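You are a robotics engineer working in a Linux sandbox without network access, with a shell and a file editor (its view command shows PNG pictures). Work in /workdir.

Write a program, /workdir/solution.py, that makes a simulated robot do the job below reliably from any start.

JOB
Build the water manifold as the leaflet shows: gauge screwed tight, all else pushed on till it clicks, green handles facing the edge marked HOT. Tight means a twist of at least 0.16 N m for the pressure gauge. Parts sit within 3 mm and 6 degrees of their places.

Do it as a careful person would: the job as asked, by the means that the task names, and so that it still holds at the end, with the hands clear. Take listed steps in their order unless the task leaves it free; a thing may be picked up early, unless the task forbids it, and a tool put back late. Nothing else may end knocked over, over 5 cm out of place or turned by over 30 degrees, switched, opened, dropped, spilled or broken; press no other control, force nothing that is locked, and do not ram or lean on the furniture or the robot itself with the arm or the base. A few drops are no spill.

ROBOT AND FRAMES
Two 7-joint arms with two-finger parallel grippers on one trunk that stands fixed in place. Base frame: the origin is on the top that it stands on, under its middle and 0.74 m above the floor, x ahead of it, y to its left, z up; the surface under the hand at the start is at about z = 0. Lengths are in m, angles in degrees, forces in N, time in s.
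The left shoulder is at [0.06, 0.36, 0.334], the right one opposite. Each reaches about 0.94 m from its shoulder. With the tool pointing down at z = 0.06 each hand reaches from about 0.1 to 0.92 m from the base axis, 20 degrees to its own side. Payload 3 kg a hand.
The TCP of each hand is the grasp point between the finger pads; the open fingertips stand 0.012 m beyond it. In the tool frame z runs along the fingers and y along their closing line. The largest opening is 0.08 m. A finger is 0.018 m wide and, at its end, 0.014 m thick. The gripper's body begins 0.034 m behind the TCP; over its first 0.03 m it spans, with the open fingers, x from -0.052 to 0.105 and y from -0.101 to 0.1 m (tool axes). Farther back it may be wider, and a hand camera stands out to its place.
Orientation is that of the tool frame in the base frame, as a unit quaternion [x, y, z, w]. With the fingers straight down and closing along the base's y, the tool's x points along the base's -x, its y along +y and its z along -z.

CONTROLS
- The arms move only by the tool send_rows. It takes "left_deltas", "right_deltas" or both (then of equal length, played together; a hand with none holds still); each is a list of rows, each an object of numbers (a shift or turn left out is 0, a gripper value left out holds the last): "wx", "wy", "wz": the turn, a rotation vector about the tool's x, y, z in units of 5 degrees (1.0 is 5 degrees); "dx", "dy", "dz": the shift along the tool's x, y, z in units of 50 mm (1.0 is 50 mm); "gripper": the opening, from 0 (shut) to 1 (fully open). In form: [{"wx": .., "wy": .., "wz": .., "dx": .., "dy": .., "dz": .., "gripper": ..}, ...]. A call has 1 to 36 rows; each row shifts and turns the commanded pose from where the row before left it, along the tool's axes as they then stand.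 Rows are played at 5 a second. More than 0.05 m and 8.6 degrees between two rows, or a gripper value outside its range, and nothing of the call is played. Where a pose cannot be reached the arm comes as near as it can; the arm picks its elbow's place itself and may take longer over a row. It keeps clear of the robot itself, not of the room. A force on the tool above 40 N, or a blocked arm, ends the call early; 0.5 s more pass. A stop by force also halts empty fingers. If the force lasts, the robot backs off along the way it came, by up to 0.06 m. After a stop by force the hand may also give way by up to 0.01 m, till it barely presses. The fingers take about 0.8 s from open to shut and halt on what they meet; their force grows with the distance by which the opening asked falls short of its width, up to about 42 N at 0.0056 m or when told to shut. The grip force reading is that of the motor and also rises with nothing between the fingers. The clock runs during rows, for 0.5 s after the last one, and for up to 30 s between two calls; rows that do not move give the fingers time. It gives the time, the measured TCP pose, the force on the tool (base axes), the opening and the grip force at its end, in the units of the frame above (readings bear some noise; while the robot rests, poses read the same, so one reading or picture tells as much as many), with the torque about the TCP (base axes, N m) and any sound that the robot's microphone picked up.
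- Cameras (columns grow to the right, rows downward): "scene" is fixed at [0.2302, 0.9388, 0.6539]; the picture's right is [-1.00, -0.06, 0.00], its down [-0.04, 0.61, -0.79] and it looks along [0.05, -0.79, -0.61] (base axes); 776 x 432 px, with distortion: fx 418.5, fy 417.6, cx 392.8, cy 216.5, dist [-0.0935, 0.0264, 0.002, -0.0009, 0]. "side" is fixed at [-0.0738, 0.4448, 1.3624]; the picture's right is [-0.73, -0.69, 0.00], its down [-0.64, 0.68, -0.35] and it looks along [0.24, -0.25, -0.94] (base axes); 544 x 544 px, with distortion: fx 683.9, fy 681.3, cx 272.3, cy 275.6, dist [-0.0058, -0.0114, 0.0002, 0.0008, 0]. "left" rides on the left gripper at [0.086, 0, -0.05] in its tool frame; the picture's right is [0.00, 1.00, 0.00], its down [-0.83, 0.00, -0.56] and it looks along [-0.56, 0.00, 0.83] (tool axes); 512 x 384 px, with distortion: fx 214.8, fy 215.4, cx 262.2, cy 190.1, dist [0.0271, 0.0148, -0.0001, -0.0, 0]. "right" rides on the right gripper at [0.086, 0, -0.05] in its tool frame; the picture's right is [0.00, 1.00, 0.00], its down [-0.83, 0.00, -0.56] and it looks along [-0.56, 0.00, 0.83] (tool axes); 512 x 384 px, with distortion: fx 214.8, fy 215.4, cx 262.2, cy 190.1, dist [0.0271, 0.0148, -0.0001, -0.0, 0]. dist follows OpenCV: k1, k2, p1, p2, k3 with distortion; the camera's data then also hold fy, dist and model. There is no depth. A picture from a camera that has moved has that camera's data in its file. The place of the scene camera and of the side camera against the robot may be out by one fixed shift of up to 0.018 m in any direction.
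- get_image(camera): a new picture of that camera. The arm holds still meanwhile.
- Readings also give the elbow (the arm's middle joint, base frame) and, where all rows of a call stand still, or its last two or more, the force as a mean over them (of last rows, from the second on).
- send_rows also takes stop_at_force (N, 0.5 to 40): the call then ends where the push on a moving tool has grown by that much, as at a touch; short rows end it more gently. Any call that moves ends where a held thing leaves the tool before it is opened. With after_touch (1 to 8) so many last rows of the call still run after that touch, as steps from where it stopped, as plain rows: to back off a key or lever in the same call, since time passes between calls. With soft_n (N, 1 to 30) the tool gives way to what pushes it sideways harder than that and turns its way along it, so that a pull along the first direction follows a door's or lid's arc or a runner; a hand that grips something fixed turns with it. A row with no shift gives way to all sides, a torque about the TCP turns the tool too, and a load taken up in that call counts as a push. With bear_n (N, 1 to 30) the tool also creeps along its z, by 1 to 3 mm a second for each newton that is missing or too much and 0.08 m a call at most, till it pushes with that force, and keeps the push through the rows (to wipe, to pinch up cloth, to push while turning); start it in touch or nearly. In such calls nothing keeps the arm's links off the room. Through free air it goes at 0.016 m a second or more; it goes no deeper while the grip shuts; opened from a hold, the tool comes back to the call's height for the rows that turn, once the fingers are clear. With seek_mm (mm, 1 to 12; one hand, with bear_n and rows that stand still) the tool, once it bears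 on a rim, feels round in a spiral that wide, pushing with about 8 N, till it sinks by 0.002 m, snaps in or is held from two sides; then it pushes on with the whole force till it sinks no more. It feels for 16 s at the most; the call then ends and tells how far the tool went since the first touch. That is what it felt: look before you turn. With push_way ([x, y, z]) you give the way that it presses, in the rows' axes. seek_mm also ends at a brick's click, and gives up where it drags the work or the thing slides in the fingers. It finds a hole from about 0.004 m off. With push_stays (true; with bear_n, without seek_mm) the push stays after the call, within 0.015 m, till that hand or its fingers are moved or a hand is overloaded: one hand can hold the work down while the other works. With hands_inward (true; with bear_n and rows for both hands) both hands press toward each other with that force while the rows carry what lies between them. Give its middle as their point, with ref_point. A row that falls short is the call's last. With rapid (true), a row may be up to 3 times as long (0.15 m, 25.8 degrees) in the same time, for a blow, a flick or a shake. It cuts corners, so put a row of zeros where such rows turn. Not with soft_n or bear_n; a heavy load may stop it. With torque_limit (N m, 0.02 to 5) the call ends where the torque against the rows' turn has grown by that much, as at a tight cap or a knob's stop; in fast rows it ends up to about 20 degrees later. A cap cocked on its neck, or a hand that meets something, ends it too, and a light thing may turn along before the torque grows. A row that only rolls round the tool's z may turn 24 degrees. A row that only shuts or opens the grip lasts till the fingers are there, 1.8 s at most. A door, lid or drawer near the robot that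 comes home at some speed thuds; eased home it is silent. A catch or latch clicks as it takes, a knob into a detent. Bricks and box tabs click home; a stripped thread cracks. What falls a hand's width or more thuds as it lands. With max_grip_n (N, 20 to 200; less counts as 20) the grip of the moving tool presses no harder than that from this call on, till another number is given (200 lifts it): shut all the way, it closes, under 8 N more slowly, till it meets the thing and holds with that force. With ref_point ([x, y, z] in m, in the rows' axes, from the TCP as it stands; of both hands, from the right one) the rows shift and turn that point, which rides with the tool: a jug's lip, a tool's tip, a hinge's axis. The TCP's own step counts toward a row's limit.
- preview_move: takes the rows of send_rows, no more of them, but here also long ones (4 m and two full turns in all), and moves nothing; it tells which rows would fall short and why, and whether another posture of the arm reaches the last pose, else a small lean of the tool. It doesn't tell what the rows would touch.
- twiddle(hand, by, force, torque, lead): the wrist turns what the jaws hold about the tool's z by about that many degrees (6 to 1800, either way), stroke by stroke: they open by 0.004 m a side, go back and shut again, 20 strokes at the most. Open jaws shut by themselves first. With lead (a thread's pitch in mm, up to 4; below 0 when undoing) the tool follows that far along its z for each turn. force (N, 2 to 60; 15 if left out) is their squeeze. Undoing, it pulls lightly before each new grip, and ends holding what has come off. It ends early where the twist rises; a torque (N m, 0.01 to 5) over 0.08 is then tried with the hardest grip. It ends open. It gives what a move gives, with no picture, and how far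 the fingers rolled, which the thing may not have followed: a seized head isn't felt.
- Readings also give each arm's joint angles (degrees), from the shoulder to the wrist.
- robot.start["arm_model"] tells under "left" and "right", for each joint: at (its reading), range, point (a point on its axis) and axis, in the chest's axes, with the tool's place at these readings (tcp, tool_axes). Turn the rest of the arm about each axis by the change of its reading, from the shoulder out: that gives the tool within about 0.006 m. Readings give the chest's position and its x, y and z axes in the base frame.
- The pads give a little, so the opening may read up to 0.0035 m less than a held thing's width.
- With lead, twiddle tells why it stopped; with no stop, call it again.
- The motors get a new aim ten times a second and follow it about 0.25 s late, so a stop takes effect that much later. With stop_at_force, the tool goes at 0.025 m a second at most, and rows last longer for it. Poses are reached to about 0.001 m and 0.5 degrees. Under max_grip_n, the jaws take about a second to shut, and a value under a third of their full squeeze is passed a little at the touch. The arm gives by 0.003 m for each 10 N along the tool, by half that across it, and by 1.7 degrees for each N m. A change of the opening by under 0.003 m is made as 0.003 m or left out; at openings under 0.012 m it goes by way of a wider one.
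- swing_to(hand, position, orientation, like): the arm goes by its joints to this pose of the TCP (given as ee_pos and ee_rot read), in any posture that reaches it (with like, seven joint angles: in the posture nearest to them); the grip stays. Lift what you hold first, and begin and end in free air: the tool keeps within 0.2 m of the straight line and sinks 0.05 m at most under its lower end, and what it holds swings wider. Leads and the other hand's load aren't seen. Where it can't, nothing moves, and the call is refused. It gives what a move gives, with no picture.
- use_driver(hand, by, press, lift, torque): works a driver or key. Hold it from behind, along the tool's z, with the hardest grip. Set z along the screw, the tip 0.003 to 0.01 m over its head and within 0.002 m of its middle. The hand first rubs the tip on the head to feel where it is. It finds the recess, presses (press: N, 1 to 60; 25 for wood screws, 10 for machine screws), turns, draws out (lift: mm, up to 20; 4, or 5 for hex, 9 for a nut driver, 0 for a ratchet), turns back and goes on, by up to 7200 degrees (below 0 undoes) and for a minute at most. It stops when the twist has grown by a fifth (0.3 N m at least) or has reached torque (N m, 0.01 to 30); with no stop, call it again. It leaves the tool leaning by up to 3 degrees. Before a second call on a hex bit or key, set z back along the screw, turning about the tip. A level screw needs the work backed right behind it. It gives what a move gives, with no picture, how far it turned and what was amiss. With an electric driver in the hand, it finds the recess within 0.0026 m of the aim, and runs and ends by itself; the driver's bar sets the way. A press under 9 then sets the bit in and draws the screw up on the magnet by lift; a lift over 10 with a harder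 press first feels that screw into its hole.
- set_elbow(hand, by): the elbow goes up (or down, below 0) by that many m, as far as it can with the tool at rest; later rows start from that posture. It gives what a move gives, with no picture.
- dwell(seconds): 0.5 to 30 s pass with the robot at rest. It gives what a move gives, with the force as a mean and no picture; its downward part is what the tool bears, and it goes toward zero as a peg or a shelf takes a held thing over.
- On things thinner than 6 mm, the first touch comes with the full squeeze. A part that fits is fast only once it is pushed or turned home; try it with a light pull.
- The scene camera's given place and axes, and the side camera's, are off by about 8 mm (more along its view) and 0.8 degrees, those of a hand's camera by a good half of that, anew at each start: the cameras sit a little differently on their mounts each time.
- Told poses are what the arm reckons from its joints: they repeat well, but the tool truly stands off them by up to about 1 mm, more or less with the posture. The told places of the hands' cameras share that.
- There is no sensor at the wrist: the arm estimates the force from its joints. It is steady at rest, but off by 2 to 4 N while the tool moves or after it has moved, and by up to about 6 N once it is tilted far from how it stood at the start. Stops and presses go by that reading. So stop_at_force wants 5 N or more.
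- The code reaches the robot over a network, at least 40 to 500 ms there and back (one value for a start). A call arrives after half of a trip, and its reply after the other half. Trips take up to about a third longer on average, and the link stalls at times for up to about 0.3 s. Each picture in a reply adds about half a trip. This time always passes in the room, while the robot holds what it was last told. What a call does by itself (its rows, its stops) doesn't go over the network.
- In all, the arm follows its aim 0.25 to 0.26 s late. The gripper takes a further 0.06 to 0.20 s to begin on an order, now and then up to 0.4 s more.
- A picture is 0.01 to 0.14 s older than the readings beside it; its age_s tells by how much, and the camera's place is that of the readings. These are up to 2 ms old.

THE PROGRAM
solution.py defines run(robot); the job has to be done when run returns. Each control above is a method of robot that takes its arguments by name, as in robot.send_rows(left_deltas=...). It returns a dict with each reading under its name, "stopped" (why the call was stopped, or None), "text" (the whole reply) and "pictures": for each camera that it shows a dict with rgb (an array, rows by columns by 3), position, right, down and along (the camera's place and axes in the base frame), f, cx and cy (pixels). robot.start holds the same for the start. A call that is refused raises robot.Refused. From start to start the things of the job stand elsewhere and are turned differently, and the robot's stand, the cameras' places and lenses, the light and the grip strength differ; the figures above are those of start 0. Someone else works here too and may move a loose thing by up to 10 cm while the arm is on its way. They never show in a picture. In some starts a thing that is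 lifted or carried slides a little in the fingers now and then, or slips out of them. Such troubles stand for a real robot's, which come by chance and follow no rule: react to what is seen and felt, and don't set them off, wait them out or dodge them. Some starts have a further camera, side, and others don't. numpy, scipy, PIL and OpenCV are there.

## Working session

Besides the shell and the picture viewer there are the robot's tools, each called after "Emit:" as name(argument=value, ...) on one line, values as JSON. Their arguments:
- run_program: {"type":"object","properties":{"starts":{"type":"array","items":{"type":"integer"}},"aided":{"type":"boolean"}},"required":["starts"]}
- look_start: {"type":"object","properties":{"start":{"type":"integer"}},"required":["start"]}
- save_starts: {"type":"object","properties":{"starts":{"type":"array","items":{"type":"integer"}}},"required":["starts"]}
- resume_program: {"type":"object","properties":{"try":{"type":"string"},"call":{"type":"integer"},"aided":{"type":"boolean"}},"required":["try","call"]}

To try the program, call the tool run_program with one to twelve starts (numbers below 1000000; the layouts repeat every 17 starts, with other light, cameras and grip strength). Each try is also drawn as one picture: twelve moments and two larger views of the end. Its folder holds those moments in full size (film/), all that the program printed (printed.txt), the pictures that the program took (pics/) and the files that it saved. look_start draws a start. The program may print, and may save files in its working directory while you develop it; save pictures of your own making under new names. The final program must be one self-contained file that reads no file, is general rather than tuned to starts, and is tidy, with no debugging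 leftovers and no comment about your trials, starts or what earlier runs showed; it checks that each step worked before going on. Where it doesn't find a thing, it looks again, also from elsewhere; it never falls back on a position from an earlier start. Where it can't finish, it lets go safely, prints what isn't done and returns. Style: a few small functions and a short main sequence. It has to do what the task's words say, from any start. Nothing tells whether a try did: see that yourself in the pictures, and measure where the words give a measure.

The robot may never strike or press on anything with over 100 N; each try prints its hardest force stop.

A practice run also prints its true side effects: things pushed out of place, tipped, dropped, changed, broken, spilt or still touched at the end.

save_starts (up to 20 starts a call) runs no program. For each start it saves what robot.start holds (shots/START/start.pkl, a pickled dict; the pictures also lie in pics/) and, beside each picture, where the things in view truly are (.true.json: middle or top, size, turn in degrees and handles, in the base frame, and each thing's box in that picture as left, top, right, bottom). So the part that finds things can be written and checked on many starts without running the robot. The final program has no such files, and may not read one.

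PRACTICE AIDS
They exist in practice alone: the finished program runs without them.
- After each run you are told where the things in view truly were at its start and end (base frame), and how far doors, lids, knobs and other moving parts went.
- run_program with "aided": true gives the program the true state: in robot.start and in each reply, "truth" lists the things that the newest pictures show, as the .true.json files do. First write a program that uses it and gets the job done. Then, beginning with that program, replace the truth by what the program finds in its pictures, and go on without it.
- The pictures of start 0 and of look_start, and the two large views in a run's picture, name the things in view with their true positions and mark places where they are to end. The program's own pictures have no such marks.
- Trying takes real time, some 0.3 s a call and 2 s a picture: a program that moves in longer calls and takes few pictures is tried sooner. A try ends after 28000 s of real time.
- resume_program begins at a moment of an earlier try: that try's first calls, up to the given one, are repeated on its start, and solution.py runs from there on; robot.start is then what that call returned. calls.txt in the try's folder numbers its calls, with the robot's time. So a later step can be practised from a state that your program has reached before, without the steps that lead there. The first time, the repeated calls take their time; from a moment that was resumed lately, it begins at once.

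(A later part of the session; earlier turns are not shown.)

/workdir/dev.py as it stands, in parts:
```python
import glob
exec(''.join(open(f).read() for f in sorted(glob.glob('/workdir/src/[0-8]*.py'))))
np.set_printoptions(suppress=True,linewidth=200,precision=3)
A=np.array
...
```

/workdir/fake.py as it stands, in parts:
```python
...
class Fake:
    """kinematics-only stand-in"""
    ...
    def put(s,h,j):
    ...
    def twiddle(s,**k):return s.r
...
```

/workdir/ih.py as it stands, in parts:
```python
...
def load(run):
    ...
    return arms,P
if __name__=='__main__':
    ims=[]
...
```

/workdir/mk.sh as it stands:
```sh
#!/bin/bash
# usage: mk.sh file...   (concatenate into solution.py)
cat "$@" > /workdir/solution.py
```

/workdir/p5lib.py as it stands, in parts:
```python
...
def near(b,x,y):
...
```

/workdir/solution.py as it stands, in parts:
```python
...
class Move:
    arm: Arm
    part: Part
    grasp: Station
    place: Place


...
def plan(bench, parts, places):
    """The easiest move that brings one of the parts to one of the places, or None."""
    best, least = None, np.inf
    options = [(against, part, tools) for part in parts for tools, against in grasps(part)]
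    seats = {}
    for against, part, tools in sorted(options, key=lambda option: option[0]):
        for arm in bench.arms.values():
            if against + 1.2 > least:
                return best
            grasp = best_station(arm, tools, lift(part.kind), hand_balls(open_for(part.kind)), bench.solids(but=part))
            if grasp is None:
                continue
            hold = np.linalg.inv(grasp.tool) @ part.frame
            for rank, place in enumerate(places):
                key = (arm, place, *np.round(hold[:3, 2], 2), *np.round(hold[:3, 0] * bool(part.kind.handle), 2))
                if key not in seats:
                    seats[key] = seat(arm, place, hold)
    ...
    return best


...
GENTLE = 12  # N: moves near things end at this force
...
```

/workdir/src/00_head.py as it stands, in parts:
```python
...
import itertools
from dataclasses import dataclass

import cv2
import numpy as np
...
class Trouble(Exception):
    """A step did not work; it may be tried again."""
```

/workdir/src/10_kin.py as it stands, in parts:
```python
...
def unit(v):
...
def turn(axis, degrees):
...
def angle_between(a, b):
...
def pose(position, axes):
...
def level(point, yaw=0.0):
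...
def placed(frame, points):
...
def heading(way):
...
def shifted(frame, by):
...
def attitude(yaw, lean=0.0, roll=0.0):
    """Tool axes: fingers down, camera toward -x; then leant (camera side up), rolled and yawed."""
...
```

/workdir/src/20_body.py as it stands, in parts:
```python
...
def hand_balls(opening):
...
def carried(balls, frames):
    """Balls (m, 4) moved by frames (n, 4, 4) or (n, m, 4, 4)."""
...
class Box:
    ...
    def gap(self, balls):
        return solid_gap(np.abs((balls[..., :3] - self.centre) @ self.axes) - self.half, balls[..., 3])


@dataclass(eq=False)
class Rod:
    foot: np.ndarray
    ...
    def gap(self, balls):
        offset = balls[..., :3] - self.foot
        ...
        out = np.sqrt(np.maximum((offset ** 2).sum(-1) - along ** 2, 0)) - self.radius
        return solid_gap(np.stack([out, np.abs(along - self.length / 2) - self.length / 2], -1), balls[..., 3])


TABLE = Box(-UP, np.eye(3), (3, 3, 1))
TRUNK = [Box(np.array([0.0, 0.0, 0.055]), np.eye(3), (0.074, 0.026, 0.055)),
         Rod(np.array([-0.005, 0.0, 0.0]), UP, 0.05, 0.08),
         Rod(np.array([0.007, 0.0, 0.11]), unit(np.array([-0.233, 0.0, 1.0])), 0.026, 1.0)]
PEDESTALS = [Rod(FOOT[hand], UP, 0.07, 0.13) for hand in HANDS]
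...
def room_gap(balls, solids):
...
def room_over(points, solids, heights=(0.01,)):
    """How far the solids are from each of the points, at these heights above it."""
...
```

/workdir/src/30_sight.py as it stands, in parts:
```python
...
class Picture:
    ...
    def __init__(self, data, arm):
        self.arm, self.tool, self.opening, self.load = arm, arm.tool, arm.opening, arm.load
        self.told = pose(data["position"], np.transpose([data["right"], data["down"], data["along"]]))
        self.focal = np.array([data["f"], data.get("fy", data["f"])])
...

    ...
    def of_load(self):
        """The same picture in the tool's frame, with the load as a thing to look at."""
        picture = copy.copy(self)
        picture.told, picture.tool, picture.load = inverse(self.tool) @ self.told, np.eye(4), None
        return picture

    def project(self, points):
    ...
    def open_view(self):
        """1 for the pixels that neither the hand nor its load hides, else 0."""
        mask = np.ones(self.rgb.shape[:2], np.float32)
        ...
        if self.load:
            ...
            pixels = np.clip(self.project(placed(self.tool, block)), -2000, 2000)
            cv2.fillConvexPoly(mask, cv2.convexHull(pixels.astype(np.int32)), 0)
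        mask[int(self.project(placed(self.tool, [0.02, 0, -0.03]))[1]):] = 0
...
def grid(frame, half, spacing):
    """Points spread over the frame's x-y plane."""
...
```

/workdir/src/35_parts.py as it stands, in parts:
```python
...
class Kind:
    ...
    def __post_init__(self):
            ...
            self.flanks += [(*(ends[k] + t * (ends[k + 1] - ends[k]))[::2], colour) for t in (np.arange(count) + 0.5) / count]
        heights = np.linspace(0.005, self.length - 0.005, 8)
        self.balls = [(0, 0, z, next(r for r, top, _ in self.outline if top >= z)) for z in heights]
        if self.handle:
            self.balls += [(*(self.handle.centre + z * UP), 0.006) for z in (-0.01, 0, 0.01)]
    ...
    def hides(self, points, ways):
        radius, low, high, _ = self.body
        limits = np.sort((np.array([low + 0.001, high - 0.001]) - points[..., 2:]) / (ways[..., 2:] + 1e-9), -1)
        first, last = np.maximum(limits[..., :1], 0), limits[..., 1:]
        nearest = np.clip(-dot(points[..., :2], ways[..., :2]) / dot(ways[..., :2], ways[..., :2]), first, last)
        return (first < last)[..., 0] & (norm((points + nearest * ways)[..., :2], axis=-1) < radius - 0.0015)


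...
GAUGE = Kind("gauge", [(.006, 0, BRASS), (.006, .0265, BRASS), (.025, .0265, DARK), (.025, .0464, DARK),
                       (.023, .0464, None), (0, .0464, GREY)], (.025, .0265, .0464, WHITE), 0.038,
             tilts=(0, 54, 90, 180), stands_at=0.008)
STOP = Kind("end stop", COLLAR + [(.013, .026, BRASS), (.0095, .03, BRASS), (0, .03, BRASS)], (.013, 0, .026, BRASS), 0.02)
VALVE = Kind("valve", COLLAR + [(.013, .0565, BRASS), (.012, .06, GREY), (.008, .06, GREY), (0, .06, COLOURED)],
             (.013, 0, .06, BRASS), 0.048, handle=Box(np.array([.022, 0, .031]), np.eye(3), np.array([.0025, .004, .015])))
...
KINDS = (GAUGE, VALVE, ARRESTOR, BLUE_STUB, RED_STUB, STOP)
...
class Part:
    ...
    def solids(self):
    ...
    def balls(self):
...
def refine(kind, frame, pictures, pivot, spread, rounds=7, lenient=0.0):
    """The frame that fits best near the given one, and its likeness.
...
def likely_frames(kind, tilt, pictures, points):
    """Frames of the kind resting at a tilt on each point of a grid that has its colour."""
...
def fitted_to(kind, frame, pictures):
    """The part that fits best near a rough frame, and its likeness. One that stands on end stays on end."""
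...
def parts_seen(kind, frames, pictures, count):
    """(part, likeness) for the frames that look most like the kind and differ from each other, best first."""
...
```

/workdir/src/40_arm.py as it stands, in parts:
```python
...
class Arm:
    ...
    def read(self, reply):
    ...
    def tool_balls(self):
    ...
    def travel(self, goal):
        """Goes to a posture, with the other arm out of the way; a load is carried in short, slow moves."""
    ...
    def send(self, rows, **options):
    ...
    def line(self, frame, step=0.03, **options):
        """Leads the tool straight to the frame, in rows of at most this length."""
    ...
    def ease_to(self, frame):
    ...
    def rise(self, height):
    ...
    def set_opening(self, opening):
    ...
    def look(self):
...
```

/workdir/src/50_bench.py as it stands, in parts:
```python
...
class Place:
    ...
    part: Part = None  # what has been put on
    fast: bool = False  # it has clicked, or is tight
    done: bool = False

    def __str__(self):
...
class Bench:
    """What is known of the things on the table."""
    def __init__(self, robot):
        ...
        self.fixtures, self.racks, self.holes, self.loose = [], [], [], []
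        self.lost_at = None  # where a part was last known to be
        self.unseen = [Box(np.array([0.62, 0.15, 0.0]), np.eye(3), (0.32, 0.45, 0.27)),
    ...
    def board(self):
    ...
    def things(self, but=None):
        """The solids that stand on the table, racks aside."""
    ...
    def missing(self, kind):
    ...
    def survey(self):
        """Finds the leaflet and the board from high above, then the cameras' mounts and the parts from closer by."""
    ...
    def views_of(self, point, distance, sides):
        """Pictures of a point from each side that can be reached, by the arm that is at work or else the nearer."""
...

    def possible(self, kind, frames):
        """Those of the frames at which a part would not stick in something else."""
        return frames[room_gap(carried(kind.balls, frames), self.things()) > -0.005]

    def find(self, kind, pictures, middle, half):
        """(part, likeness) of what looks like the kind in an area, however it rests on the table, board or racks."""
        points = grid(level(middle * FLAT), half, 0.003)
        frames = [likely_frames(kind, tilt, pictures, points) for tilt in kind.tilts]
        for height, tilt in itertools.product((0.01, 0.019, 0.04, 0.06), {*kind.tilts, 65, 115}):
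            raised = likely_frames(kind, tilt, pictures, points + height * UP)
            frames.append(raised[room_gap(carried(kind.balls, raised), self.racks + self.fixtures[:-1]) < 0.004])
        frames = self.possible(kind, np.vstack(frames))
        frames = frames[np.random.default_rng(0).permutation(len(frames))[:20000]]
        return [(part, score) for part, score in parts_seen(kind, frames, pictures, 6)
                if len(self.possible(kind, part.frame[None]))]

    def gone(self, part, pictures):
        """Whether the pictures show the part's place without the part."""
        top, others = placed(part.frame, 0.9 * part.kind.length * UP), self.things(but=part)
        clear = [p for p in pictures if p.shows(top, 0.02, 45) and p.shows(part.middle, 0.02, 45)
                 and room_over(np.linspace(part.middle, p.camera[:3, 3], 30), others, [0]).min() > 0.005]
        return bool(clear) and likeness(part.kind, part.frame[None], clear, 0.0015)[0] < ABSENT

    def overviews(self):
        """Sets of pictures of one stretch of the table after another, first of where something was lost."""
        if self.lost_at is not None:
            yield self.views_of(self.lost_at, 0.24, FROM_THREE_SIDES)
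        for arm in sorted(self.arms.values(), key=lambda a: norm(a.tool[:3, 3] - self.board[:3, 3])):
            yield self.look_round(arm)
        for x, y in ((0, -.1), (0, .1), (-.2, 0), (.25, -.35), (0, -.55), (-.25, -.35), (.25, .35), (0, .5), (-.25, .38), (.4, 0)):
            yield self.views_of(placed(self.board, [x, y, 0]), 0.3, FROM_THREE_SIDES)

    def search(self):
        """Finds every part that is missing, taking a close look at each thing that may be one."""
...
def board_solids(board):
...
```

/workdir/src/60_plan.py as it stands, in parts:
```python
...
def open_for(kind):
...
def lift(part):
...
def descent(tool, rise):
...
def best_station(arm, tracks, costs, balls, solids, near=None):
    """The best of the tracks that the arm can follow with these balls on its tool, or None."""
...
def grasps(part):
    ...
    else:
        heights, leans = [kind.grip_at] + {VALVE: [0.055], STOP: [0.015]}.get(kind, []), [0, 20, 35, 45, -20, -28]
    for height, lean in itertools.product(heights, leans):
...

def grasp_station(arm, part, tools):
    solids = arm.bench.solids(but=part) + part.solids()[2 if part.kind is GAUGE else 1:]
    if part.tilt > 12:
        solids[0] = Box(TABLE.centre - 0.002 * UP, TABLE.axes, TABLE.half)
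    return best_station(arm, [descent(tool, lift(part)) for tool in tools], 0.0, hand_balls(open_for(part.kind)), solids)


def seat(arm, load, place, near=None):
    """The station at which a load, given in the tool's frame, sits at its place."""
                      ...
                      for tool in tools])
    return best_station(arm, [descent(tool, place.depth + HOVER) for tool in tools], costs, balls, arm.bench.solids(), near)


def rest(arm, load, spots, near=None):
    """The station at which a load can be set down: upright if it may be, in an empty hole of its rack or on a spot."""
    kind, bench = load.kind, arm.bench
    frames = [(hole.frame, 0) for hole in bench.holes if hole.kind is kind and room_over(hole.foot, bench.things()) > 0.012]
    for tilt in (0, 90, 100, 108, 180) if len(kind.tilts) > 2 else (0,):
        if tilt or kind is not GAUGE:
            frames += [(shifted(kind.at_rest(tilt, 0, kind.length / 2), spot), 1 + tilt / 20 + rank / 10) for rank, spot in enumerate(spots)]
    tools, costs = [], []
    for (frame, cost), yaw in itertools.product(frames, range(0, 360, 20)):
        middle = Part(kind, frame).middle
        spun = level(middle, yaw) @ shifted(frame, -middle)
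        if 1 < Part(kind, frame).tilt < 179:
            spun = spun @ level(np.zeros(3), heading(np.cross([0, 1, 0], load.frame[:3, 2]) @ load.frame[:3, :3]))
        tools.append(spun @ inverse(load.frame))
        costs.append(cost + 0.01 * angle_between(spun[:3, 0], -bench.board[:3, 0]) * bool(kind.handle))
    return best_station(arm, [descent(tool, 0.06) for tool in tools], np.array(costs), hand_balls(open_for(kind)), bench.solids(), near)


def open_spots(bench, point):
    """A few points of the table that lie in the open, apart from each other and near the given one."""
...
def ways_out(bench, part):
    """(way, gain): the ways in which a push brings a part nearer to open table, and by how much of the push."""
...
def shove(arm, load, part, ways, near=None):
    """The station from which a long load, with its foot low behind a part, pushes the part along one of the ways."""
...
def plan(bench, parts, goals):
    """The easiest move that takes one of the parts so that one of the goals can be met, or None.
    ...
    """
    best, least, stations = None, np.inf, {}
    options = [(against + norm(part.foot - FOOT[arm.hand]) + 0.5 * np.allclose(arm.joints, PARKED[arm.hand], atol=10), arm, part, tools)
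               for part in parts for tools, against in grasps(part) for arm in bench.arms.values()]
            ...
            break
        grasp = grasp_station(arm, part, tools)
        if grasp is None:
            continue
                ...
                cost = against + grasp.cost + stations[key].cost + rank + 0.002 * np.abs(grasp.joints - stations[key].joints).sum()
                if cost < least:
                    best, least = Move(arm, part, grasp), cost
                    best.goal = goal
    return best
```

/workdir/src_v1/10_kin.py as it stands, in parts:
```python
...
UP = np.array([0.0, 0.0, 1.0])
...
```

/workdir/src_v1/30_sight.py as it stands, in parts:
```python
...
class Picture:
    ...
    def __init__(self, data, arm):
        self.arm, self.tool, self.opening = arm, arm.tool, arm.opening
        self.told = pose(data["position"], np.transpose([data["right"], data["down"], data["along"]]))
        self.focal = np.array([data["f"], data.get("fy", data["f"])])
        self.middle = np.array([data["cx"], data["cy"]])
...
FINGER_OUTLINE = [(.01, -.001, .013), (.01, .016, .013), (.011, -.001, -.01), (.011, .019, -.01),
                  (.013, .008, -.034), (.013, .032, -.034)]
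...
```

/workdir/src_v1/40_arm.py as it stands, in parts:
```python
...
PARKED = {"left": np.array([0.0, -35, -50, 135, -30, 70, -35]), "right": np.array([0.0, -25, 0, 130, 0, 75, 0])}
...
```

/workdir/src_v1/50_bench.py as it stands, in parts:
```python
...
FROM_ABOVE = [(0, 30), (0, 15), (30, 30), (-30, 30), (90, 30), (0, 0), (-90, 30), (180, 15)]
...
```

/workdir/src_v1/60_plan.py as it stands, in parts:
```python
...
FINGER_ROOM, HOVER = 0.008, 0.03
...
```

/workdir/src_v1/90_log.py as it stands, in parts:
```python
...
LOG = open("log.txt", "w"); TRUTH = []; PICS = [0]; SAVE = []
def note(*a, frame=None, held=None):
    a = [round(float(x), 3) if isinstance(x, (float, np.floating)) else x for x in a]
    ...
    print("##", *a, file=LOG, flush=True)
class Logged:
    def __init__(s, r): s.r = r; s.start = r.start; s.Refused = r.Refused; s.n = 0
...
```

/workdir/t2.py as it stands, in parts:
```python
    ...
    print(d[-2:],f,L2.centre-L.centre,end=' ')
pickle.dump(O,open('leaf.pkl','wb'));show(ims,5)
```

```bash
cd /workdir && cat > ed.py <<'E'
def sub(f,a,b):
    f='/workdir/src/'+f+'.py';s=open(f).read();assert s.count(a)==1,(f,s.count(a),a);open(f,'w').write(s.replace(a,b))
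def between(f,a,b,new):
    f='/workdir/src/'+f+'.py';s=open(f).read();i=s.index(a);j=s.index(b,i) if b else len(s);open(f,'w').write(s[:i]+new+s[j:])
E
python - <<'E'
from ed import *
sub('35_parts','''        heights = np.linspace(0.005, self.length - 0.005, 8)
        self.balls = [(0, 0, z, next(r for r, top, _ in self.outline if top >= z)) for z in heights]
''','''        radius, low, high, _ = self.body
        self.core = np.array([(0, 0, z, min(z, self.length - z, next(r for r, top, _ in self.outline if top >= z)))
                              for z in np.linspace(0.005, self.length - 0.005, 8)])
        self.balls = list(self.core) + [(*(radius - 0.005) * turn(UP, spin)[:2, 0], z, 0.005)
                                        for z in (low + 0.005, high - 0.005) for spin in range(0, 360, 45)]
''')
sub('20_body','''self.half, balls[..., 3])
''','''self.half, balls[..., 3])

    def corners(self):
        return self.centre + (np.array(list(itertools.product((-1, 1), repeat=3))) * self.half) @ self.axes.T
''')
sub('20_body','''- self.length / 2], -1), balls[..., 3])
''','''- self.length / 2], -1), balls[..., 3])

    def corners(self):
        out = self.radius * unit(np.cross(self.axis, np.roll(self.axis, 1) * [1, -1, 1]))
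        return np.array([self.foot + end * self.axis + turn(self.axis, spin) @ out
                         for end in (0, self.length) for spin in range(0, 360, 45)])
''')
sub('30_sight','''        self.arm, self.tool, self.opening, self.load = arm, arm.tool, arm.opening, arm.load
''','''        self.arm, self.tool, self.opening = arm, arm.tool, arm.opening
        self.covers = Part(arm.load.kind, arm.tool @ arm.load.frame).solids() if arm.load else []
''')
sub('30_sight','''picture.told, picture.tool, picture.load = inverse(self.tool) @ self.told, np.eye(4), None
        return picture
''','''picture.told, picture.tool, picture.covers = inverse(self.tool) @ self.told, np.eye(4), []
        return picture

    def without(self, solids):
        """The same picture with these solids covered up."""
        picture = copy.copy(self)
        picture.covers = self.covers + solids
        return picture
''')
between('30_sight','''        """1 for the pixels that neither''','''            cv2.fillConvexPoly''','''        """1 for the pixels that neither the hand nor anything that is covered up hides, else 0."""
        mask = np.ones(self.rgb.shape[:2], np.float32)
        mask[:2] = mask[-2:] = mask[:, :2] = mask[:, -2:] = 0
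        finger = np.array([(x * wide, self.opening / 2 + y, z) for x in (-1, 1) for wide, y, z in FINGER_OUTLINE])
        blocks = [placed(self.tool, finger[corners] * [1, side, 1]) for side in (-1, 1)
                  for corners in ([0, 1, 2, 3, 6, 7, 8, 9], [2, 3, 4, 5, 8, 9, 10, 11])]
        for block in blocks + [solid.corners() for solid in self.covers]:
            if (placed(inverse(self.told), block)[:, 2] < 0.01).any():
                continue
            pixels = np.clip(self.project(block), -2000, 2000)
''')
between('50_bench','''    def possible(self''','''    def gone(self''','''    def possible(self, kind, frames):
        """Those of the frames at which a part would not stick in something else."""
        return frames[room_gap(carried(kind.core, frames), self.things()) > -0.005]

    def find(self, kind, pictures, middle, half):
        """(part, likeness) of what looks like the kind in an area, however it rests on the table, board or racks."""
        board, *bars, leaflet = self.fixtures
        unknown = [p.without(bars + [leaflet] + [solid for part in self.parts for solid in part.solids()]) for p in pictures]
        points = grid(level(middle * FLAT), half, 0.003)
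        frames = [likely_frames(kind, tilt, unknown, points) for tilt in kind.tilts]
        for height, tilt in itertools.product((0.005, 0.019, 0.04, 0.06), {*kind.tilts, 65, 80, 100, 115}):
            raised = likely_frames(kind, tilt, unknown, points + height * UP)
            frames.append(raised[np.abs(room_gap(carried(kind.core, raised), self.racks + [board] + bars)) < 0.004])
        frames = self.possible(kind, np.vstack(frames))
        note("frames", kind.name, len(frames))
        frames = frames[np.random.default_rng(0).permutation(len(frames))[:20000]]
        return [(part, score) for part, score in parts_seen(kind, frames, pictures, 6)
                if len(self.possible(kind, part.frame[None]))]

    def forget(self, part):
        self.loose = [other for other in self.loose if other is not part]
        for place in self.places:
            if place.part is part:
                place.part = None

    def lose(self, part):
        self.forget(part)
        self.lost_at = part.middle * FLAT
        raise Trouble("a %s is not where it was" % part.kind.name)

''')
sub('50_bench','''    fast: bool = False  # it has clicked, or is tight
''','''    fast: bool = False  # it has clicked, or is tight
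    tries: int = 0
''')
between('60_plan','def grasp_station','def seat','')
between('60_plan','def rest(arm','def open_spots','''def rest(arm, load, spots, near=None):
    """The station at which a load can be set down: upright if it may be, in an empty hole of its rack or on a spot."""
    kind, bench = load.kind, arm.bench
    rests = [(hole.foot, 0, 0) for hole in bench.holes if hole.kind is kind and room_over(hole.foot, bench.things()) > 0.012]
    tilts = [0] * (kind is not GAUGE) + [90, -90, 100, -100, 108, -108, 180] * (180 in kind.tilts)
    rests += [(spot, tilt, 1 + abs(tilt) / 20 + rank / 10) for rank, spot in enumerate(spots) for tilt in tilts]
    held_tilt = heading((attitude(0) @ load.frame[:3, 2])[[2, 0]])
    tracks, costs = [], []
    for (spot, tilt, cost), yaw in itertools.product(rests, range(0, 360, 20)):
        axes = attitude(yaw, tilt - held_tilt)
        handle, _, along = (axes @ load.frame[:3, :3]).T
        if axes[2, 2] < -0.25 and not (kind.handle and handle[2] < -0.3):
            foot = spot + kind.at_rest(abs(tilt), heading(along), kind.length / 2)[:3, 3]
            tracks.append(descent(pose(foot - axes @ load.foot, axes), 0.06))
            costs.append(cost + (0.01 * angle_between(handle, -bench.board[:3, 0]) if kind.handle else 0))
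    return best_station(arm, tracks, np.array(costs), hand_balls(open_for(kind)), bench.solids(), near)


''')
sub('60_plan','''    solids = arm.bench.solids(but=part)
    solids[0] = Box(TABLE.centre - 0.008 * UP, TABLE.axes, TABLE.half)
    return best_station(arm, tracks, np.array(costs), np.vstack([hand_balls(2 * load.kind.body[0]), load.balls()]), solids, near)
''','''    balls = np.vstack([hand_balls(2 * load.kind.body[0]), load.balls()])
    return best_station(arm, tracks, np.array(costs), balls, arm.bench.solids(but=part), near)
''')
sub('60_plan','''        grasp = grasp_station(arm, part, tools)
''','''        grasp = best_station(arm, [descent(tool, lift(part)) for tool in tools], 0, hand_balls(open_for(part.kind)), bench.solids())
''')
sub('60_plan','''                    best.goal = goal
''','')
sub('60_plan','VALVE: [0.055]','VALVE: [0.058]')
sub('00_head','from dataclasses import dataclass\n','from dataclasses import dataclass\nfrom functools import partial\n')
E
cat > src/70_work.py <<'E'


# ---------------------------------------------------------------- handling the parts

PUSH = 31  # N: what a push fit is pressed with
TIGHT, THREAD_LEAD = 0.28, 1.4  # N m, and mm a turn
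HANDLE_SLACK = 3.5  # degrees


def grip(move):
    """Closes the fingers on a part, going by one more look from above it."""
    arm, part, kind, bench = move.arm, move.part, move.part.kind, move.arm.bench
    arm.set_opening(open_for(kind))
    arm.travel(move.grasp.joints)
    picture = arm.look()
    spin = 5 if kind.handle or 12 < part.tilt < 168 else 0
    frame, score = refine(kind, part.frame, [picture], level(part.middle), [.002, .002, 0, 0, 0, spin])
    note("hover", kind.name, score, part.foot, frame=frame)
    if score < LIKELY:
        bench.lose(part)
    for other in bench.loose:
        if other is not part and bench.gone(other, [picture]):
            bench.lose(other)
    tool = frame @ inverse(part.frame) @ move.grasp.tool
    part.frame = frame
    arm.line(shifted(tool, lift(part) * UP))
    arm.ease_to(tool)
    arm.set_opening(0)
    if not 0.008 < arm.opening < 2 * kind.radius + 0.003:
        arm.set_opening(open_for(kind))
        bench.lose(part)
    bench.forget(part)
    arm.load = Part(kind, inverse(arm.tool) @ frame)
    arm.load.frame[1, 3] = 0


def pick(move):
    grip(move)
    move.arm.ease_to(shifted(move.arm.aim, lift(move.part) * UP))


def let_go(arm, rise):
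    kind, arm.load = arm.load.kind, None
    arm.set_opening(max(arm.opening, open_for(kind)))
    arm.rise(rise)


def bring(arm, station, depth):
    """Carries the load to just over a station's hole, looking whether it has slid. Gives the tool's frame with it home."""
    kind, hold = arm.load.kind, arm.load.frame
    arm.travel(station.joints)
    pictures = [arm.look().of_load()]
    arm.ease_to(shifted(station.tool, (depth + 0.012) * UP))
    pictures.append(arm.look().of_load())
    pivot = pose(np.zeros(3), np.transpose([np.cross([0, 1, 0], hold[:3, 2]), [0, 1, 0], hold[:3, 2]]))
    seen, _ = refine(kind, hold, pictures, pivot, [.002, .0007, .002, .7, 3, 4 * bool(kind.handle)], lenient=1)
    slide = inverse(hold) @ seen
    slid = norm(slide[:3, 3] * [1, 1, 0.6]) > 0.0025 or Rot.from_matrix(slide[:3, :3]).magnitude() > np.radians(3.5)
    note_load(arm, pivot, hold, seen, slid)
    if slid:
        arm.load.frame = seen
    return station.tool @ hold @ inverse(arm.load.frame)


def feel_in(arm):
    """Feels round for the hole under the load."""
    arm.send([{"dx": 0.0}] * 3, bear_n=8, seek_mm=4, push_way=(arm.tool[:3, :3].T @ -UP).tolist())


def press(arm, place, home):
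    """Pushes the load down a little at a time, giving way sideways: hard only once it is in. True if it clicks."""
    at_rest = arm.force
    for _ in range(16):
        push, left = arm.force - at_rest, arm.tool[2, 3] - home[2, 3]
        limit = PUSH + 2 * min(place.tries, 2) if left < place.depth - 0.007 else GENTLE + 3
        if push[2] > limit or left < -0.006:
            break
        aside = 0.0001 * push * FLAT * (norm(push[:2]) > 3)
        reply = arm.line(shifted(arm.aim, aside - min(0.0003 * (limit + 3 - push[2]), 0.007) * UP), step=0.002)
        if "snap" in reply["text"] or "click" in reply["text"]:
            return True
        if reply["stopped"]:
            break
    return False


def push_on(arm, place, home):
    """Pushes the load home; where it lands on the rim, it is tried a little to each side."""
    for aside in [np.zeros(3)] + [0.003 * way for way in unit(home[:3, [0, 0, 1, 1]].T * FLAT) * [[1], [-1], [1], [-1]]]:
        arm.ease_to(shifted(home, aside + (place.depth + 0.003) * UP))
        place.fast = press(arm, place, home)
        note("pushed", place.fast, (arm.tool[:3, 3] - home[:3, 3]) * 1e3)
        if place.fast or arm.tool[2, 3] - home[2, 3] < place.depth - 0.008:
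            return tug(arm, place)
        arm.line(shifted(arm.tool, 0.006 * UP))
    raise Trouble("the %s does not go on" % place)


def tug(arm, place):
    """Takes the push off, and tries the part with a light pull."""
    height = arm.tool[2, 3]
    arm.line(shifted(arm.tool, 0.003 * UP))
    place.fast &= arm.tool[2, 3] - height < 0.0025


def screw_in(arm, place, home):
    """Sets the gauge into its socket and turns it till it is tight."""
    if seat(arm, arm.load, place) is None:
        raise Trouble("the gauge sits askew in the fingers")
    arm.ease_to(shifted(home, (place.depth + 0.004) * UP))
    arm.line(home, step=0.003, stop_at_force=6)
    feel_in(arm)
    if arm.tool[2, 3] - home[2, 3] > place.depth - 0.0015:
        raise Trouble("the gauge does not go into its socket")
    tighten(arm, place)


def tighten(arm, place):
    for _ in range(4):
        place.fast = bool(arm.read(arm.robot.twiddle(hand=arm.hand, by=720, lead=THREAD_LEAD, torque=TIGHT))["stopped"])
        if place.fast:
            break


def leave(arm, place):
    """Lets go of a part at its place, and looks whether it sits right."""
    kind, frame = place.kind, place.frame(arm.board)
    place.part, place.tries = Part(kind, frame), place.tries + 1
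    let_go(arm, place.depth + HOVER)
    askew = 0
    if kind.handle:
        pictures = [arm.look()] + arm.bench.views_of(place.part.middle, 0.15, [FROM_ABOVE])
        place.part, _ = fitted_to(kind, frame, pictures)
        askew = angle_between(place.part.frame[:3, 0], frame[:3, 0])
        note("handle", askew, frame=place.part.frame)
    place.done = place.fast and askew < HANDLE_SLACK


def fit(arm, places):
    """Fits the load at whichever of the places suits best."""
    seats = [(seat(arm, arm.load, place, arm.joints), rank, place) for rank, place in enumerate(places)]
    if not any(station for station, _, _ in seats):
        raise Trouble("there is no room for the hand at the %s" % places[0])
    station, _, place = min((s for s in seats if s[0]), key=lambda s: s[0].cost + s[1])
    note("fit", arm.hand, place)
    (screw_in if place.kind is GAUGE else push_on)(arm, place, bring(arm, station, place.depth))
    leave(arm, place)


def correct(bench, place):
    """Takes hold of a part at its place again, to turn its handle right or to make it fast."""
    move = plan(bench, [place.part], [lambda arm, load: seat(arm, load, place, but=place.part)])
    if move is None:
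        raise Trouble("there is no room for the hand at the %s" % place)
    arm = move.arm
    note("correct", arm.hand, place)
    grip(move)
    if place.kind.handle:
        arm.line(pose(arm.aim[:3, 3], place.frame(arm.board)[:3, :3] @ arm.load.frame[:3, :3].T), stop_at_force=2 * GENTLE)
    if place.kind is GAUGE:
        tighten(arm, place)
    elif not place.fast:
        place.fast = press(arm, place, arm.tool)
        tug(arm, place)
    leave(arm, place)


def put_down(arm):
    """Sets the load down: in its rack, or on open table."""
    bench, kind = arm.bench, arm.load.kind
    station = rest(arm, arm.load, open_spots(bench, arm.tool[:3, 3]), arm.joints)
    if station is None:
        raise Trouble("there is no room to put the %s down" % kind.name)
    part = Part(kind, station.tool @ arm.load.frame)
    note("put down", part.foot, part.tilt)
    in_rack = room_over(part.foot, bench.racks) < 0
    home = bring(arm, station, 0.02 * in_rack)
    arm.line(shifted(home, -0.004 * UP), step=0.002, stop_at_force=6)
    if in_rack and arm.tool[2, 3] - home[2, 3] > 0.006:
        feel_in(arm)
    if arm.tool[2, 3] - home[2, 3] > 0.006:
        bench.holes = [hole for hole in bench.holes if kind is GAUGE or norm(hole.foot - part.foot) > 0.01]
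        raise Trouble("the %s does not go down" % kind.name)
    if part.tilt < 12:
        bench.loose.append(Part(kind, level(part.foot, heading(part.frame[:3, 0]))))
    else:
        bench.lost_at = part.middle * FLAT
    let_go(arm, 0.07)


def nudge(bench, part, goals):
    """Pushes a part that no hand can take toward open table till one can, with a long part for a stick."""
    sticks = [other for other in bench.loose if other is not part and other.kind.length >= 0.1 and other.tilt < 12]
    move = plan(bench, sticks, [partial(shove, part=part, ways=ways_out(bench, part))])
    if move is None:
        bench.lose(part)
    arm = move.arm
    note("stick", arm.hand, move.part.kind.name)
    pick(move)
    while station := shove(arm, arm.load, part, ways_out(bench, part), arm.joints):
        arm.travel(station.joints)
        arm.ease_to(station.tool)
        arm.line(station.track[-1], step=0.003, stop_at_force=GENTLE)
        way = unit(station.track[-1][:3, 3] - station.tool[:3, 3])
        arm.line(shifted(arm.aim, -0.004 * way))
        arm.rise(0.05)
        picture, before = arm.look(), part.foot
        frames = likely_frames(part.kind, round(part.tilt), [picture], grid(level((part.middle + STRIDE * way) * FLAT), 0.035, 0.002))
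        found = parts_seen(part.kind, frames, [picture], 2)
        if not found or found[0][1] < LIKELY:
            bench.lose(part)
        part.frame = found[0][0].frame
        note("nudged", before, way, found[0][1], frame=part.frame)
        if (part.foot - before) @ way < 0.003 or plan(bench, [part], goals):
            break
    put_down(arm)
E
cat > src/80_main.py <<'E'


# ---------------------------------------------------------------- the job

def advance(bench, places):
    """Does the next thing that brings these places nearer to being done."""
    parts = [part for part in bench.loose if part.kind is places[0].kind]
    seats = [partial(seat, place=place) for place in places]
    if holders := [arm for arm in bench.arms.values() if arm.load]:
        put_down(holders[0])
    elif any(map(bench.missing, KINDS)):
        bench.search()
    elif begun := [place for place in places if place.part]:
        correct(bench, begun[0])
    elif move := plan(bench, parts, seats):
        pick(move)
        fit(move.arm, places)
    elif move := plan(bench, parts, [partial(rest, spots=open_spots(bench, parts[0].foot))]):
        pick(move)
        put_down(move.arm)
    else:
        nudge(bench, parts[0], seats)


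def back_off(bench):
    """After a setback, takes the hands up and away from whatever they are near."""
    for arm in bench.arms.values():
        if room_gap(carried(arm.tool_balls(), arm.tool[None]), bench.solids())[0] < 0.02:
            arm.rise(0.05)


def complete(bench, places):
    """Works through one step of the leaflet."""
    setbacks = 0
    for _ in range(40):
        left = [place for place in places if not place.done]
        if not left:
            return
        try:
            if setbacks and bench.upset:
                bench.upset = False
                back_off(bench)
            advance(bench, left)
        except Trouble as trouble:
            print("Setback:", trouble)
            note("TROUBLE", trouble)
            setbacks, bench.upset = setbacks + 1, True
            if setbacks > 8:
                break
    raise Trouble("a step of the leaflet cannot be finished")


def run(robot):
    bench = Bench(robot)
    try:
        bench.survey()
        note("stock", len(bench.loose))
        for places in bench.steps:
            complete(bench, places)
    except Trouble as trouble:
        print("Stopping:", trouble)
    for arm in bench.arms.values():
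        arm.travel(PARKED[arm.hand])
    print("Not done:", ", ".join(str(place) for place in bench.places if not place.done) or "nothing")
E
python - <<'E'
from ed import *
sub('60_plan','def seat(arm, load, place, near=None):','def seat(arm, load, place, near=None):')
sub('60_plan','''costs, balls, arm.bench.solids(), near)''','''costs, balls, arm.bench.solids(but=place.part), near)''')
sub('70_work','[lambda arm, load: seat(arm, load, place, but=place.part)]','[partial(seat, place=place)]')
between('90_log','def note(','class Logged','''def near_truth(mid, kind=None):
    ts = [t for t in TRUTH if kind is None or all(w in t["name"] for w in kind.name.split())]
    t = min(ts, key=lambda t: norm(np.array(t["centre"]) - mid), default=None)
    return t if t and norm(np.array(t["centre"]) - mid) < .06 else None
def note(*a, frame=None):
    a = [round(float(x), 3) if isinstance(x, (float, np.floating)) else x for x in a]
    if frame is not None:
        a += ["| est", (frame[:3, 3] * 1e3).round(1), round(heading(frame[:3, 0]) + 90, 1)]
        t = near_truth(frame[:3, 3] + .03 * frame[:3, 2])
        if t: a += ["true", t["name"][-8:], (np.array(t["centre"]) * 1e3).round(1), t.get("yaw"), t.get("tilt", "")]
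    print("##", *a, file=LOG, flush=True)
def note_off(arm, joints):
    if np.abs(arm.joints - joints).max() > 12: note("OFF", arm.hand, joints.round(), (arm.joints - joints).round())
def note_found(found):
    for part, score in found[:4]: note("found", part.kind.name, score, "mid", (part.middle * 1e3).round(1), "axis", part.frame[:3, 2].round(2), "x", part.frame[:3, 0].round(2))
    note("odd", [(t["name"][-8:], t["centre"], t.get("yaw"), t.get("tilt")) for t in TRUTH if t.get("tilt", 0) > 8])
def note_load(arm, pivot, hold, seen, slid):
    k = arm.load.kind; ch = inverse(pivot) @ seen @ inverse(hold) @ pivot; mid = np.array([.0055 * bool(k.handle), 0, k.length / 2])
    a = ["load", k.name, "SLID" * bool(slid), "foot", ((seen - hold)[:3, 3] @ pivot[:3, :3] * 1e3).round(1), "mid", ((placed(seen, mid) - placed(hold, mid)) @ pivot[:3, :3] * 1e3).round(1), "rot", Rot.from_matrix(ch[:3, :3]).as_rotvec(degrees=True).round(1)]
    fr = arm.tool @ hold; t = near_truth(placed(fr, mid), k)
    if t: a += ["TRUE", ((np.array(t["centre"]) - placed(fr, mid)) @ (arm.tool @ pivot)[:3, :3] * 1e3).round(1), round((t["yaw"] - heading(fr[:3, 0]) - 90 + 180) % 360 - 180) if k.handle else "", "tilt", t.get("tilt")]
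    note(*a)
''')
E
cat > tplan.py <<'E'
from dev import *
import fake,sys
def note(*a,**k):pass
import dev;dev.note=note
def world(s):
    r=fake.Fake(s,globals());b=Bench(r);b.unseen=[]
    for a in b.arms.values():a.board=level(A([.315,.19,0]));a.read(r.put(a.hand,PARKED[a.hand]))
    R=turn(UP,0)@turn([0,1,0],30);L=pickle.load(open('leaf.pkl','rb'))
    b.fixtures=board_solids(b.board)+[Box(*L[s]) if s in L else Box(A([.5,.2,0])+R@[.06,0,.155],R,(.064,.17,.155))]
    for t in r.start['truth']:
        k=next(k for k in KINDS if all(w in t['name'] for w in k.name.split()));R=turn(UP,t['yaw']-90)
        b.loose.append(Part(k,pose(A(t['centre'])*[1,1,0]-.0055*R[:,0]*(k is VALVE),R)))
    b.loose.append(Part(GAUGE,level(A([.37,-.195,.008]))))
    if b.missing(STOP):b.loose.append(Part(STOP,level(A([.42,.45,0]))))
    b.holes=[Part(p.kind,p.frame) for p in b.loose if p.kind not in(VALVE,STOP)]
    b.racks=[Box(p.foot*[1,1,0],np.eye(3),(.028,.028,.02)) for p in b.holes]
    return b
def att(T):
    R=T[:3,:3];return round(np.degrees(np.arctan2(-R[0,1],R[1,1]))),round(np.degrees(np.arcsin(R[2,0])))
def held(m):return Part(m.part.kind,inverse(m.grasp.tool)@m.part.frame)
def sim(b,steps,o):
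    for places in steps:
      for _ in range(12):
        left=[p for p in places if not p.done]
        if not left:break
        parts=[p for p in b.loose if p.kind is places[0].kind];seats=[partial(seat,place=p) for p in left];m=plan(b,parts,seats)
        if m:
            ld=held(m);b.forget(m.part);ss=[(seat(m.arm,ld,p,m.grasp.joints),k,p) for k,p in enumerate(left)];st,_,pl=min((s for s in ss if s[0]),key=lambda s:s[0].cost+s[1])
            o.append(f'{m.arm.hand[0]}{pl.bar[0]}{pl.number}{att(m.grasp.tool)}>{att(st.tool)}'.replace(' ','')+(f'[{m.grasp.cost:.1f},{st.cost:.1f}]' if max(m.grasp.cost,st.cost)>2.5 else ''))
            pl.part=Part(pl.kind,pl.frame(b.board));pl.done=True;m.arm.joints=st.joints;m.arm.other.joints=PARKED[m.arm.other.hand];continue
        m=plan(b,parts,[partial(rest,spots=open_spots(b,parts[0].foot))])
        if m:
            ld=held(m);b.forget(m.part);st=rest(m.arm,ld,open_spots(b,m.part.foot),m.grasp.joints);p=Part(ld.kind,st.tool@ld.frame)
            if 80<p.tilt<120:
                F=ld.kind.at_rest(90,heading(p.frame[:3,2]),ld.kind.length/2)@level(np.zeros(3),65);p=Part(ld.kind,shifted(F,p.middle*FLAT))
            b.loose.append(p);o.append(f'REST{m.arm.hand[0]}{att(m.grasp.tool)}>{att(st.tool)}@{(p.foot[:2]*1e3).round()}t{p.tilt:.0f}'.replace(' ',''));continue
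        part=parts[0];sticks=[x for x in b.loose if x is not part and x.kind.length>=.1]
        m=plan(b,sticks,[partial(shove,part=part,ways=ways_out(b,part))])
        if not m:o.append(f'FAIL {(part.foot*1e3).round()}');b.forget(part);left[0].done=True;continue
        ld=held(m);b.forget(m.part);o.append(f'STICK {m.arm.hand[0]} {ld.kind.name}{att(m.grasp.tool)} {(part.foot[:2]*1e3).round()}');j=m.grasp.joints
        for _ in range(12):
            st=shove(m.arm,ld,part,ways_out(b,part),j)
            if not st:o.append('stuck');break
            w=unit(st.track[-1][:3,3]-st.tool[:3,3]);part.frame=shifted(part.frame,w*STRIDE);j=st.joints;a=st.tool[:3,:3]@ld.frame[:3,2]
            o.append(f'>{heading(w):.0f}{att(st.tool)}t{angle_between(a,UP):.0f}c{st.cost:.1f}'.replace(' ',''))
            if plan(b,[part],seats):break
        o.append(f'{(part.foot[:2]*1e3).round()}');b.loose.append(m.part)
if __name__=='__main__':
  n=int(sys.argv[1])
  for s in map(int,sys.argv[2:]):
    b=world(s);o=[];t=time.time();sim(b,b.steps[:n],o)
    print(s,round(time.time()-t),' '.join(o),flush=True)
E
(python tplan.py 2 0 5 6 8 10 > t1.txt 2>&1 &  python tplan.py 2 12 13 14 15 16 > t2.txt 2>&1; wait); cat t1.txt t2.txt
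```

```text
0 84 lc6(30,0)>(-15,0) lc5(20,30)>(35,30) lh6(120,-15)>(1,-15)[3.1,2.6] STICK l red stub(30, 30) [167. 455.] >-15(75,45)t15c4.0 >60(-30,45)t15c7.3 >-45(15,30)t0c4.0 [232. 452.] rh3(-40,42)>(27,42)
5 51 lc6(30,0)>(-15,0) lc5(20,30)>(35,30) lh3(-100,30)>(-10,30)[3.1,2.6] STICK l blue stub(50, 15) [166. 399.] >90(0,45)t30c5.9 >0(90,45)t30c5.1 >75(-15,45)t30c5.1 >-60(30,30)t15c6.1 [219. 432.] lh6(70,15)>(-16,15)[4.4,2.8]
6 65 lc6(30,0)>(-15,0) lc5(20,30)>(35,30) lh6(70,0)>(-9,0)[3.6,2.3] STICK l red stub(30, 42) [207. 459.] >-15(30,45)t3c3.2 [236. 451.] lh3(70,15)>(-21,15)[4.8,5.1]
8 59 lc6(30,0)>(-15,0) lc5(20,30)>(35,30) lh6(110,0)>(-10,0)[4.0,2.2] STICK l red stub(30, 42) [212. 462.] >-15(30,45)t3c3.1 [241. 454.] lh3(-100,-15)>(10,-15)[4.3,4.5]
10 83 lc6(40,0)>(-20,0) lc5(0,15)>(45,15) lh6(110,-15)>(0,-15)[3.0,2.6] STICK l blue stub(50, 15) [160. 440.] >-15(75,45)t30c4.1 >0(90,45)t30c5.0 [219. 432.] lh3(70,15)>(-10,15)[4.4,5.2]
12 65 lc6(30,0)>(-15,0) lc5(20,30)>(35,30) lh6(120,0)>(-13,0)[3.0,2.1] STICK l arrestor(0, 15) [211. 472.] >-30(60,30)t15c4.2 [237. 457.] lh3(70,15)>(-9,15)[5.2,5.2]
13 81 lc6(30,0)>(-15,0) lc5(20,30)>(35,30) rh3(-60,42)>(5,42) STICK l red stub(30, 30) [160. 459.] >105(15,45)t15c3.5 [152. 488.] lh6(-110,-15)>(14,-15)[4.1,3.0]
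14 75 lc6(30,0)>(-15,0) lc5(20,30)>(35,30) lh6(120,-15)>(-13,-15)[3.0,2.6] STICK l arrestor(0, 15) [145. 455.] >105(15,45)t30c4.0 >15(105,45)t30c6.5 [166. 492.] lh3(-110,-15)>(8,-15)[5.0,4.5]
15 40 lc6(30,0)>(-15,0) lc5(110,0)>(71,0) lh3(20,30)>(-10,30) STICK l red stub(30, 30) [170. 349.] >90(-15,45)t15c4.7 >90(0,45)t15c6.2 >90(0,45)t15c6.0 >-15(90,45)t15c5.1 [199. 431.] lh6(-20,42)>(-115,42)[3.8,2.7]
16 57 lc6(30,0)>(-15,0) lc5(20,30)>(35,30) lh6(120,0)>(-12,0)[3.1,2.1] STICK l red stub(30, 30) [169. 353.] >90(-15,45)t15c4.8 >90(0,45)t15c6.2 >90(0,45)t15c6.1 >0(90,45)t15c4.5 >60(-30,45)t15c6.7 >-30(15,30)t0c4.1 [240. 454.] lh3(-100,-15)>(14,-15)[4.4,4.5]
```

```bash
cd /workdir && python - <<'E'
from ed import *
sub('60_plan','''    grasp: Station
''','''    grasp: Station
    cost: float
''')
sub('60_plan','''    best, least, stations = None, np.inf, {}
''','''    best, stations = None, {}
''')
sub('60_plan','''        if against + 1.2 > least:''','''        if best and against + 1.2 > best.cost:''')
sub('60_plan','''                if cost < least:
                    best, least = Move(arm, part, grasp), cost
''','''                if best is None or cost < best.cost:
                    best = Move(arm, part, grasp, cost)
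''')
sub('70_work','''        if (part.foot - before) @ way < 0.003 or plan(bench, [part], goals):
            break
''','''        move = plan(bench, [part], goals)
        note("then", move and move.cost)
        if (part.foot - before) @ way < 0.003 or move and move.cost < EASY:
            break
''')
sub('70_work','HANDLE_SLACK = 3.5  # degrees\n','HANDLE_SLACK = 3.5  # degrees\nEASY = 7  # the cost of a move that needs no awkward posture\n')
sub('50_bench','''        self.lost_at = None  # where''','''        self.upset = False
        self.lost_at = None  # where''')
E
./mk.sh src/[0-9]*.py && python -m pyflakes solution.py 2>&1 | head
```

```text
python3.13: No module named pyflakes
```

Emit:
run_program(starts=[0,4], aided=true)

```text
start 0: the program ran to its end; ended at 519 s after 215 calls; force stops 0; side effects: none; picture: runs/018_start0/film.png
truly, at the start (base frame, m): copper hammer arrestor middle [0.235, -0.195, 0.053], turned -98.0 degrees; green-handled valve middle [0.144, -0.061, 0.03], turned -78.0 degrees; red pipe stub middle [0.23, 0.58, 0.05], turned -90.0 degrees; brass end stop middle [0.167, 0.455, 0.015], turned -112.0 degrees; green-handled valve middle [0.167, -0.128, 0.03], turned -65.0 degrees; red pipe stub middle [0.285, 0.53, 0.05], turned -90.0 degrees; green-handled valve middle [0.234, -0.092, 0.03], turned -103.0 degrees; red pipe stub middle [0.34, 0.58, 0.05], turned -90.0 degrees; brass end stop middle [0.266, 0.434, 0.015], turned -106.0 degrees; copper hammer arrestor middle [0.3, -0.195, 0.053], turned -98.0 degrees; green-handled valve middle [0.294, -0.106, 0.03], turned -69.0 degrees; blue pipe stub middle [0.23, 0.53, 0.05], turned -90.0 degrees; green-handled valve middle [0.302, -0.047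, 0.03], turned -84.0 degrees; blue pipe stub middle [0.285, 0.58, 0.05], turned -90.0 degrees; green-handled valve middle [0.368, -0.067, 0.03], turned -73.0 degrees; blue pipe stub middle [0.34, 0.53, 0.05], turned -90.0 degrees
truly, at the end (base frame, m): copper hammer arrestor middle [0.235, -0.195, 0.053], turned -98.0 degrees; green-handled valve middle [0.144, -0.061, 0.03], turned -78.0 degrees; red pipe stub middle [0.23, 0.58, 0.05], turned -90.0 degrees; brass end stop middle [0.226, 0.444, 0.015], turned -125.0 degrees; green-handled valve middle [0.167, -0.128, 0.03], turned -65.0 degrees; red pipe stub middle [0.285, 0.53, 0.05], turned -90.0 degrees; green-handled valve middle [0.234, -0.092, 0.03], turned -103.0 degrees; red pipe stub middle [0.341, 0.581, 0.05], turned -90.0 degrees; brass end stop middle [0.267, 0.045, 0.075], turned 134.0 degrees; copper hammer arrestor middle [0.3, -0.195, 0.053], turned -98.0 degrees; green-handled valve middle [0.294, -0.106, 0.03], turned -69.0 degrees; blue pipe stub middle [0.23, 0.53, 0.05], turned -90.0 degrees; green-handled valve middle [0.302, -0.047, 0.03], turned -84.0 degrees; blue pipe stub middle [0.285, 0.58, 0.05], turned -90.0 degrees; green-handled valve middle [0.368, -0.067, 0.03], turned -73.0 degrees; blue pipe stub middle [0.34, 0.53, 0.05], turned -90.0 degrees
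Setback: the robot refuses the left arm's way
Setback: a end stop is not where it was
CRASH points) for tilt in kind.tilts]
              ~~~~~~~~~~~~~^^^^^^^^^^^^^^^^^^^^^^^^^^^^^
  File "solution.py", line 678, in likely_frames
    frames[:, :3, 3] += np.repeat(points[shown > 0.4], len(rests), 0)
ValueError: operands could not be broadcast together with shapes (0,3) (0,301,435,3) (0,3)

start 4: the program ran to its end; ended at 4016 s after 1903 calls; force stops 2, the hardest at 40 N; side effects: none; picture: runs/018_start4/film.png
truly, at the start (base frame, m): copper hammer arrestor middle [0.235, -0.195, 0.053], turned -98.0 degrees; green-handled valve middle [0.145, 0.018, 0.03], turned -81.0 degrees; red pipe stub middle [0.23, 0.58, 0.05], turned -90.0 degrees; brass end stop middle [0.23, 0.459, 0.015], turned -110.0 degrees; green-handled valve middle [0.216, -0.117, 0.03], turned -88.0 degrees; red pipe stub middle [0.285, 0.53, 0.05], turned -90.0 degrees; green-handled valve middle [0.239, -0.07, 0.03], turned -103.0 degrees; red pipe stub middle [0.34, 0.58, 0.05], turned -90.0 degrees; brass end stop middle [0.295, 0.431, 0.015], turned -83.0 degrees; copper hammer arrestor middle [0.3, -0.195, 0.053], turned -98.0 degrees; green-handled valve middle [0.31, -0.133, 0.03], turned -86.0 degrees; blue pipe stub middle [0.23, 0.53, 0.05], turned -90.0 degrees; green-handled valve middle [0.403, -0.05, 0.03], turned -77.0 degrees; blue pipe stub middle [0.285, 0.58, 0.05], turned -90.0 degrees; green-handled valve middle [0.303, -0.063, 0.03], turned -68.0 degrees; blue pipe stub middle [0.34, 0.53, 0.05], turned -90.0 degrees
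truly, at the end (base frame, m): copper hammer arrestor middle [0.267, 0.335, 0.113], turned -128.0 degrees; green-handled valve middle [0.261, 0.277, 0.09], turned -89.0 degrees; red pipe stub middle [0.23, 0.58, 0.05], turned -90.0 degrees; brass end stop middle [0.267, 0.045, 0.075], turned 145.0 degrees; green-handled valve middle [0.261, 0.103, 0.09], turned -90.0 degrees; red pipe stub middle [0.285, 0.53, 0.05], turned -90.0 degrees; green-handled valve middle [0.262, 0.161, 0.09], turned -90.0 degrees; red pipe stub middle [0.34, 0.58, 0.05], turned -90.0 degrees; brass end stop middle [0.267, 0.219, 0.075], turned 7.0 degrees; copper hammer arrestor middle [0.363, 0.335, 0.113], turned -98.0 degrees; green-handled valve middle [0.357, 0.277, 0.09], turned -92.0 degrees; blue pipe stub middle [0.23, 0.53, 0.05], turned -90.0 degrees; green-handled valve middle [0.357, 0.22, 0.09], turned -91.0 degrees; blue pipe stub middle [0.285, 0.58, 0.05], turned -90.0 degrees; green-handled valve middle [0.357, 0.161, 0.09], turned -89.0 degrees; blue pipe stub middle [0.34, 0.53, 0.05], turned -90.0 degrees
Setback: the robot refuses the left arm's way
Setback: the robot refuses the left arm's way
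Setback: a blue stub is not where it was
Setback: the robot refuses the left arm's way
Setback: the robot refuses the left arm's way
Setback: the robot refuses the left arm's way
Setback: the robot refuses the left arm's way
Setback: the robot refuses the left arm's way
Setback: the robot refuses the left arm's way
Setback: a blue stub is nowhere to be seen
Setback: the robot refuses the left arm's way
Stopping: a step of the leaflet cannot be finished
Not done: blue stub on cold port 2, blue stub on cold port 3, blue stub on cold port 4, red stub on hot port 2, red stub on hot port 4, red stub on hot port 5
```

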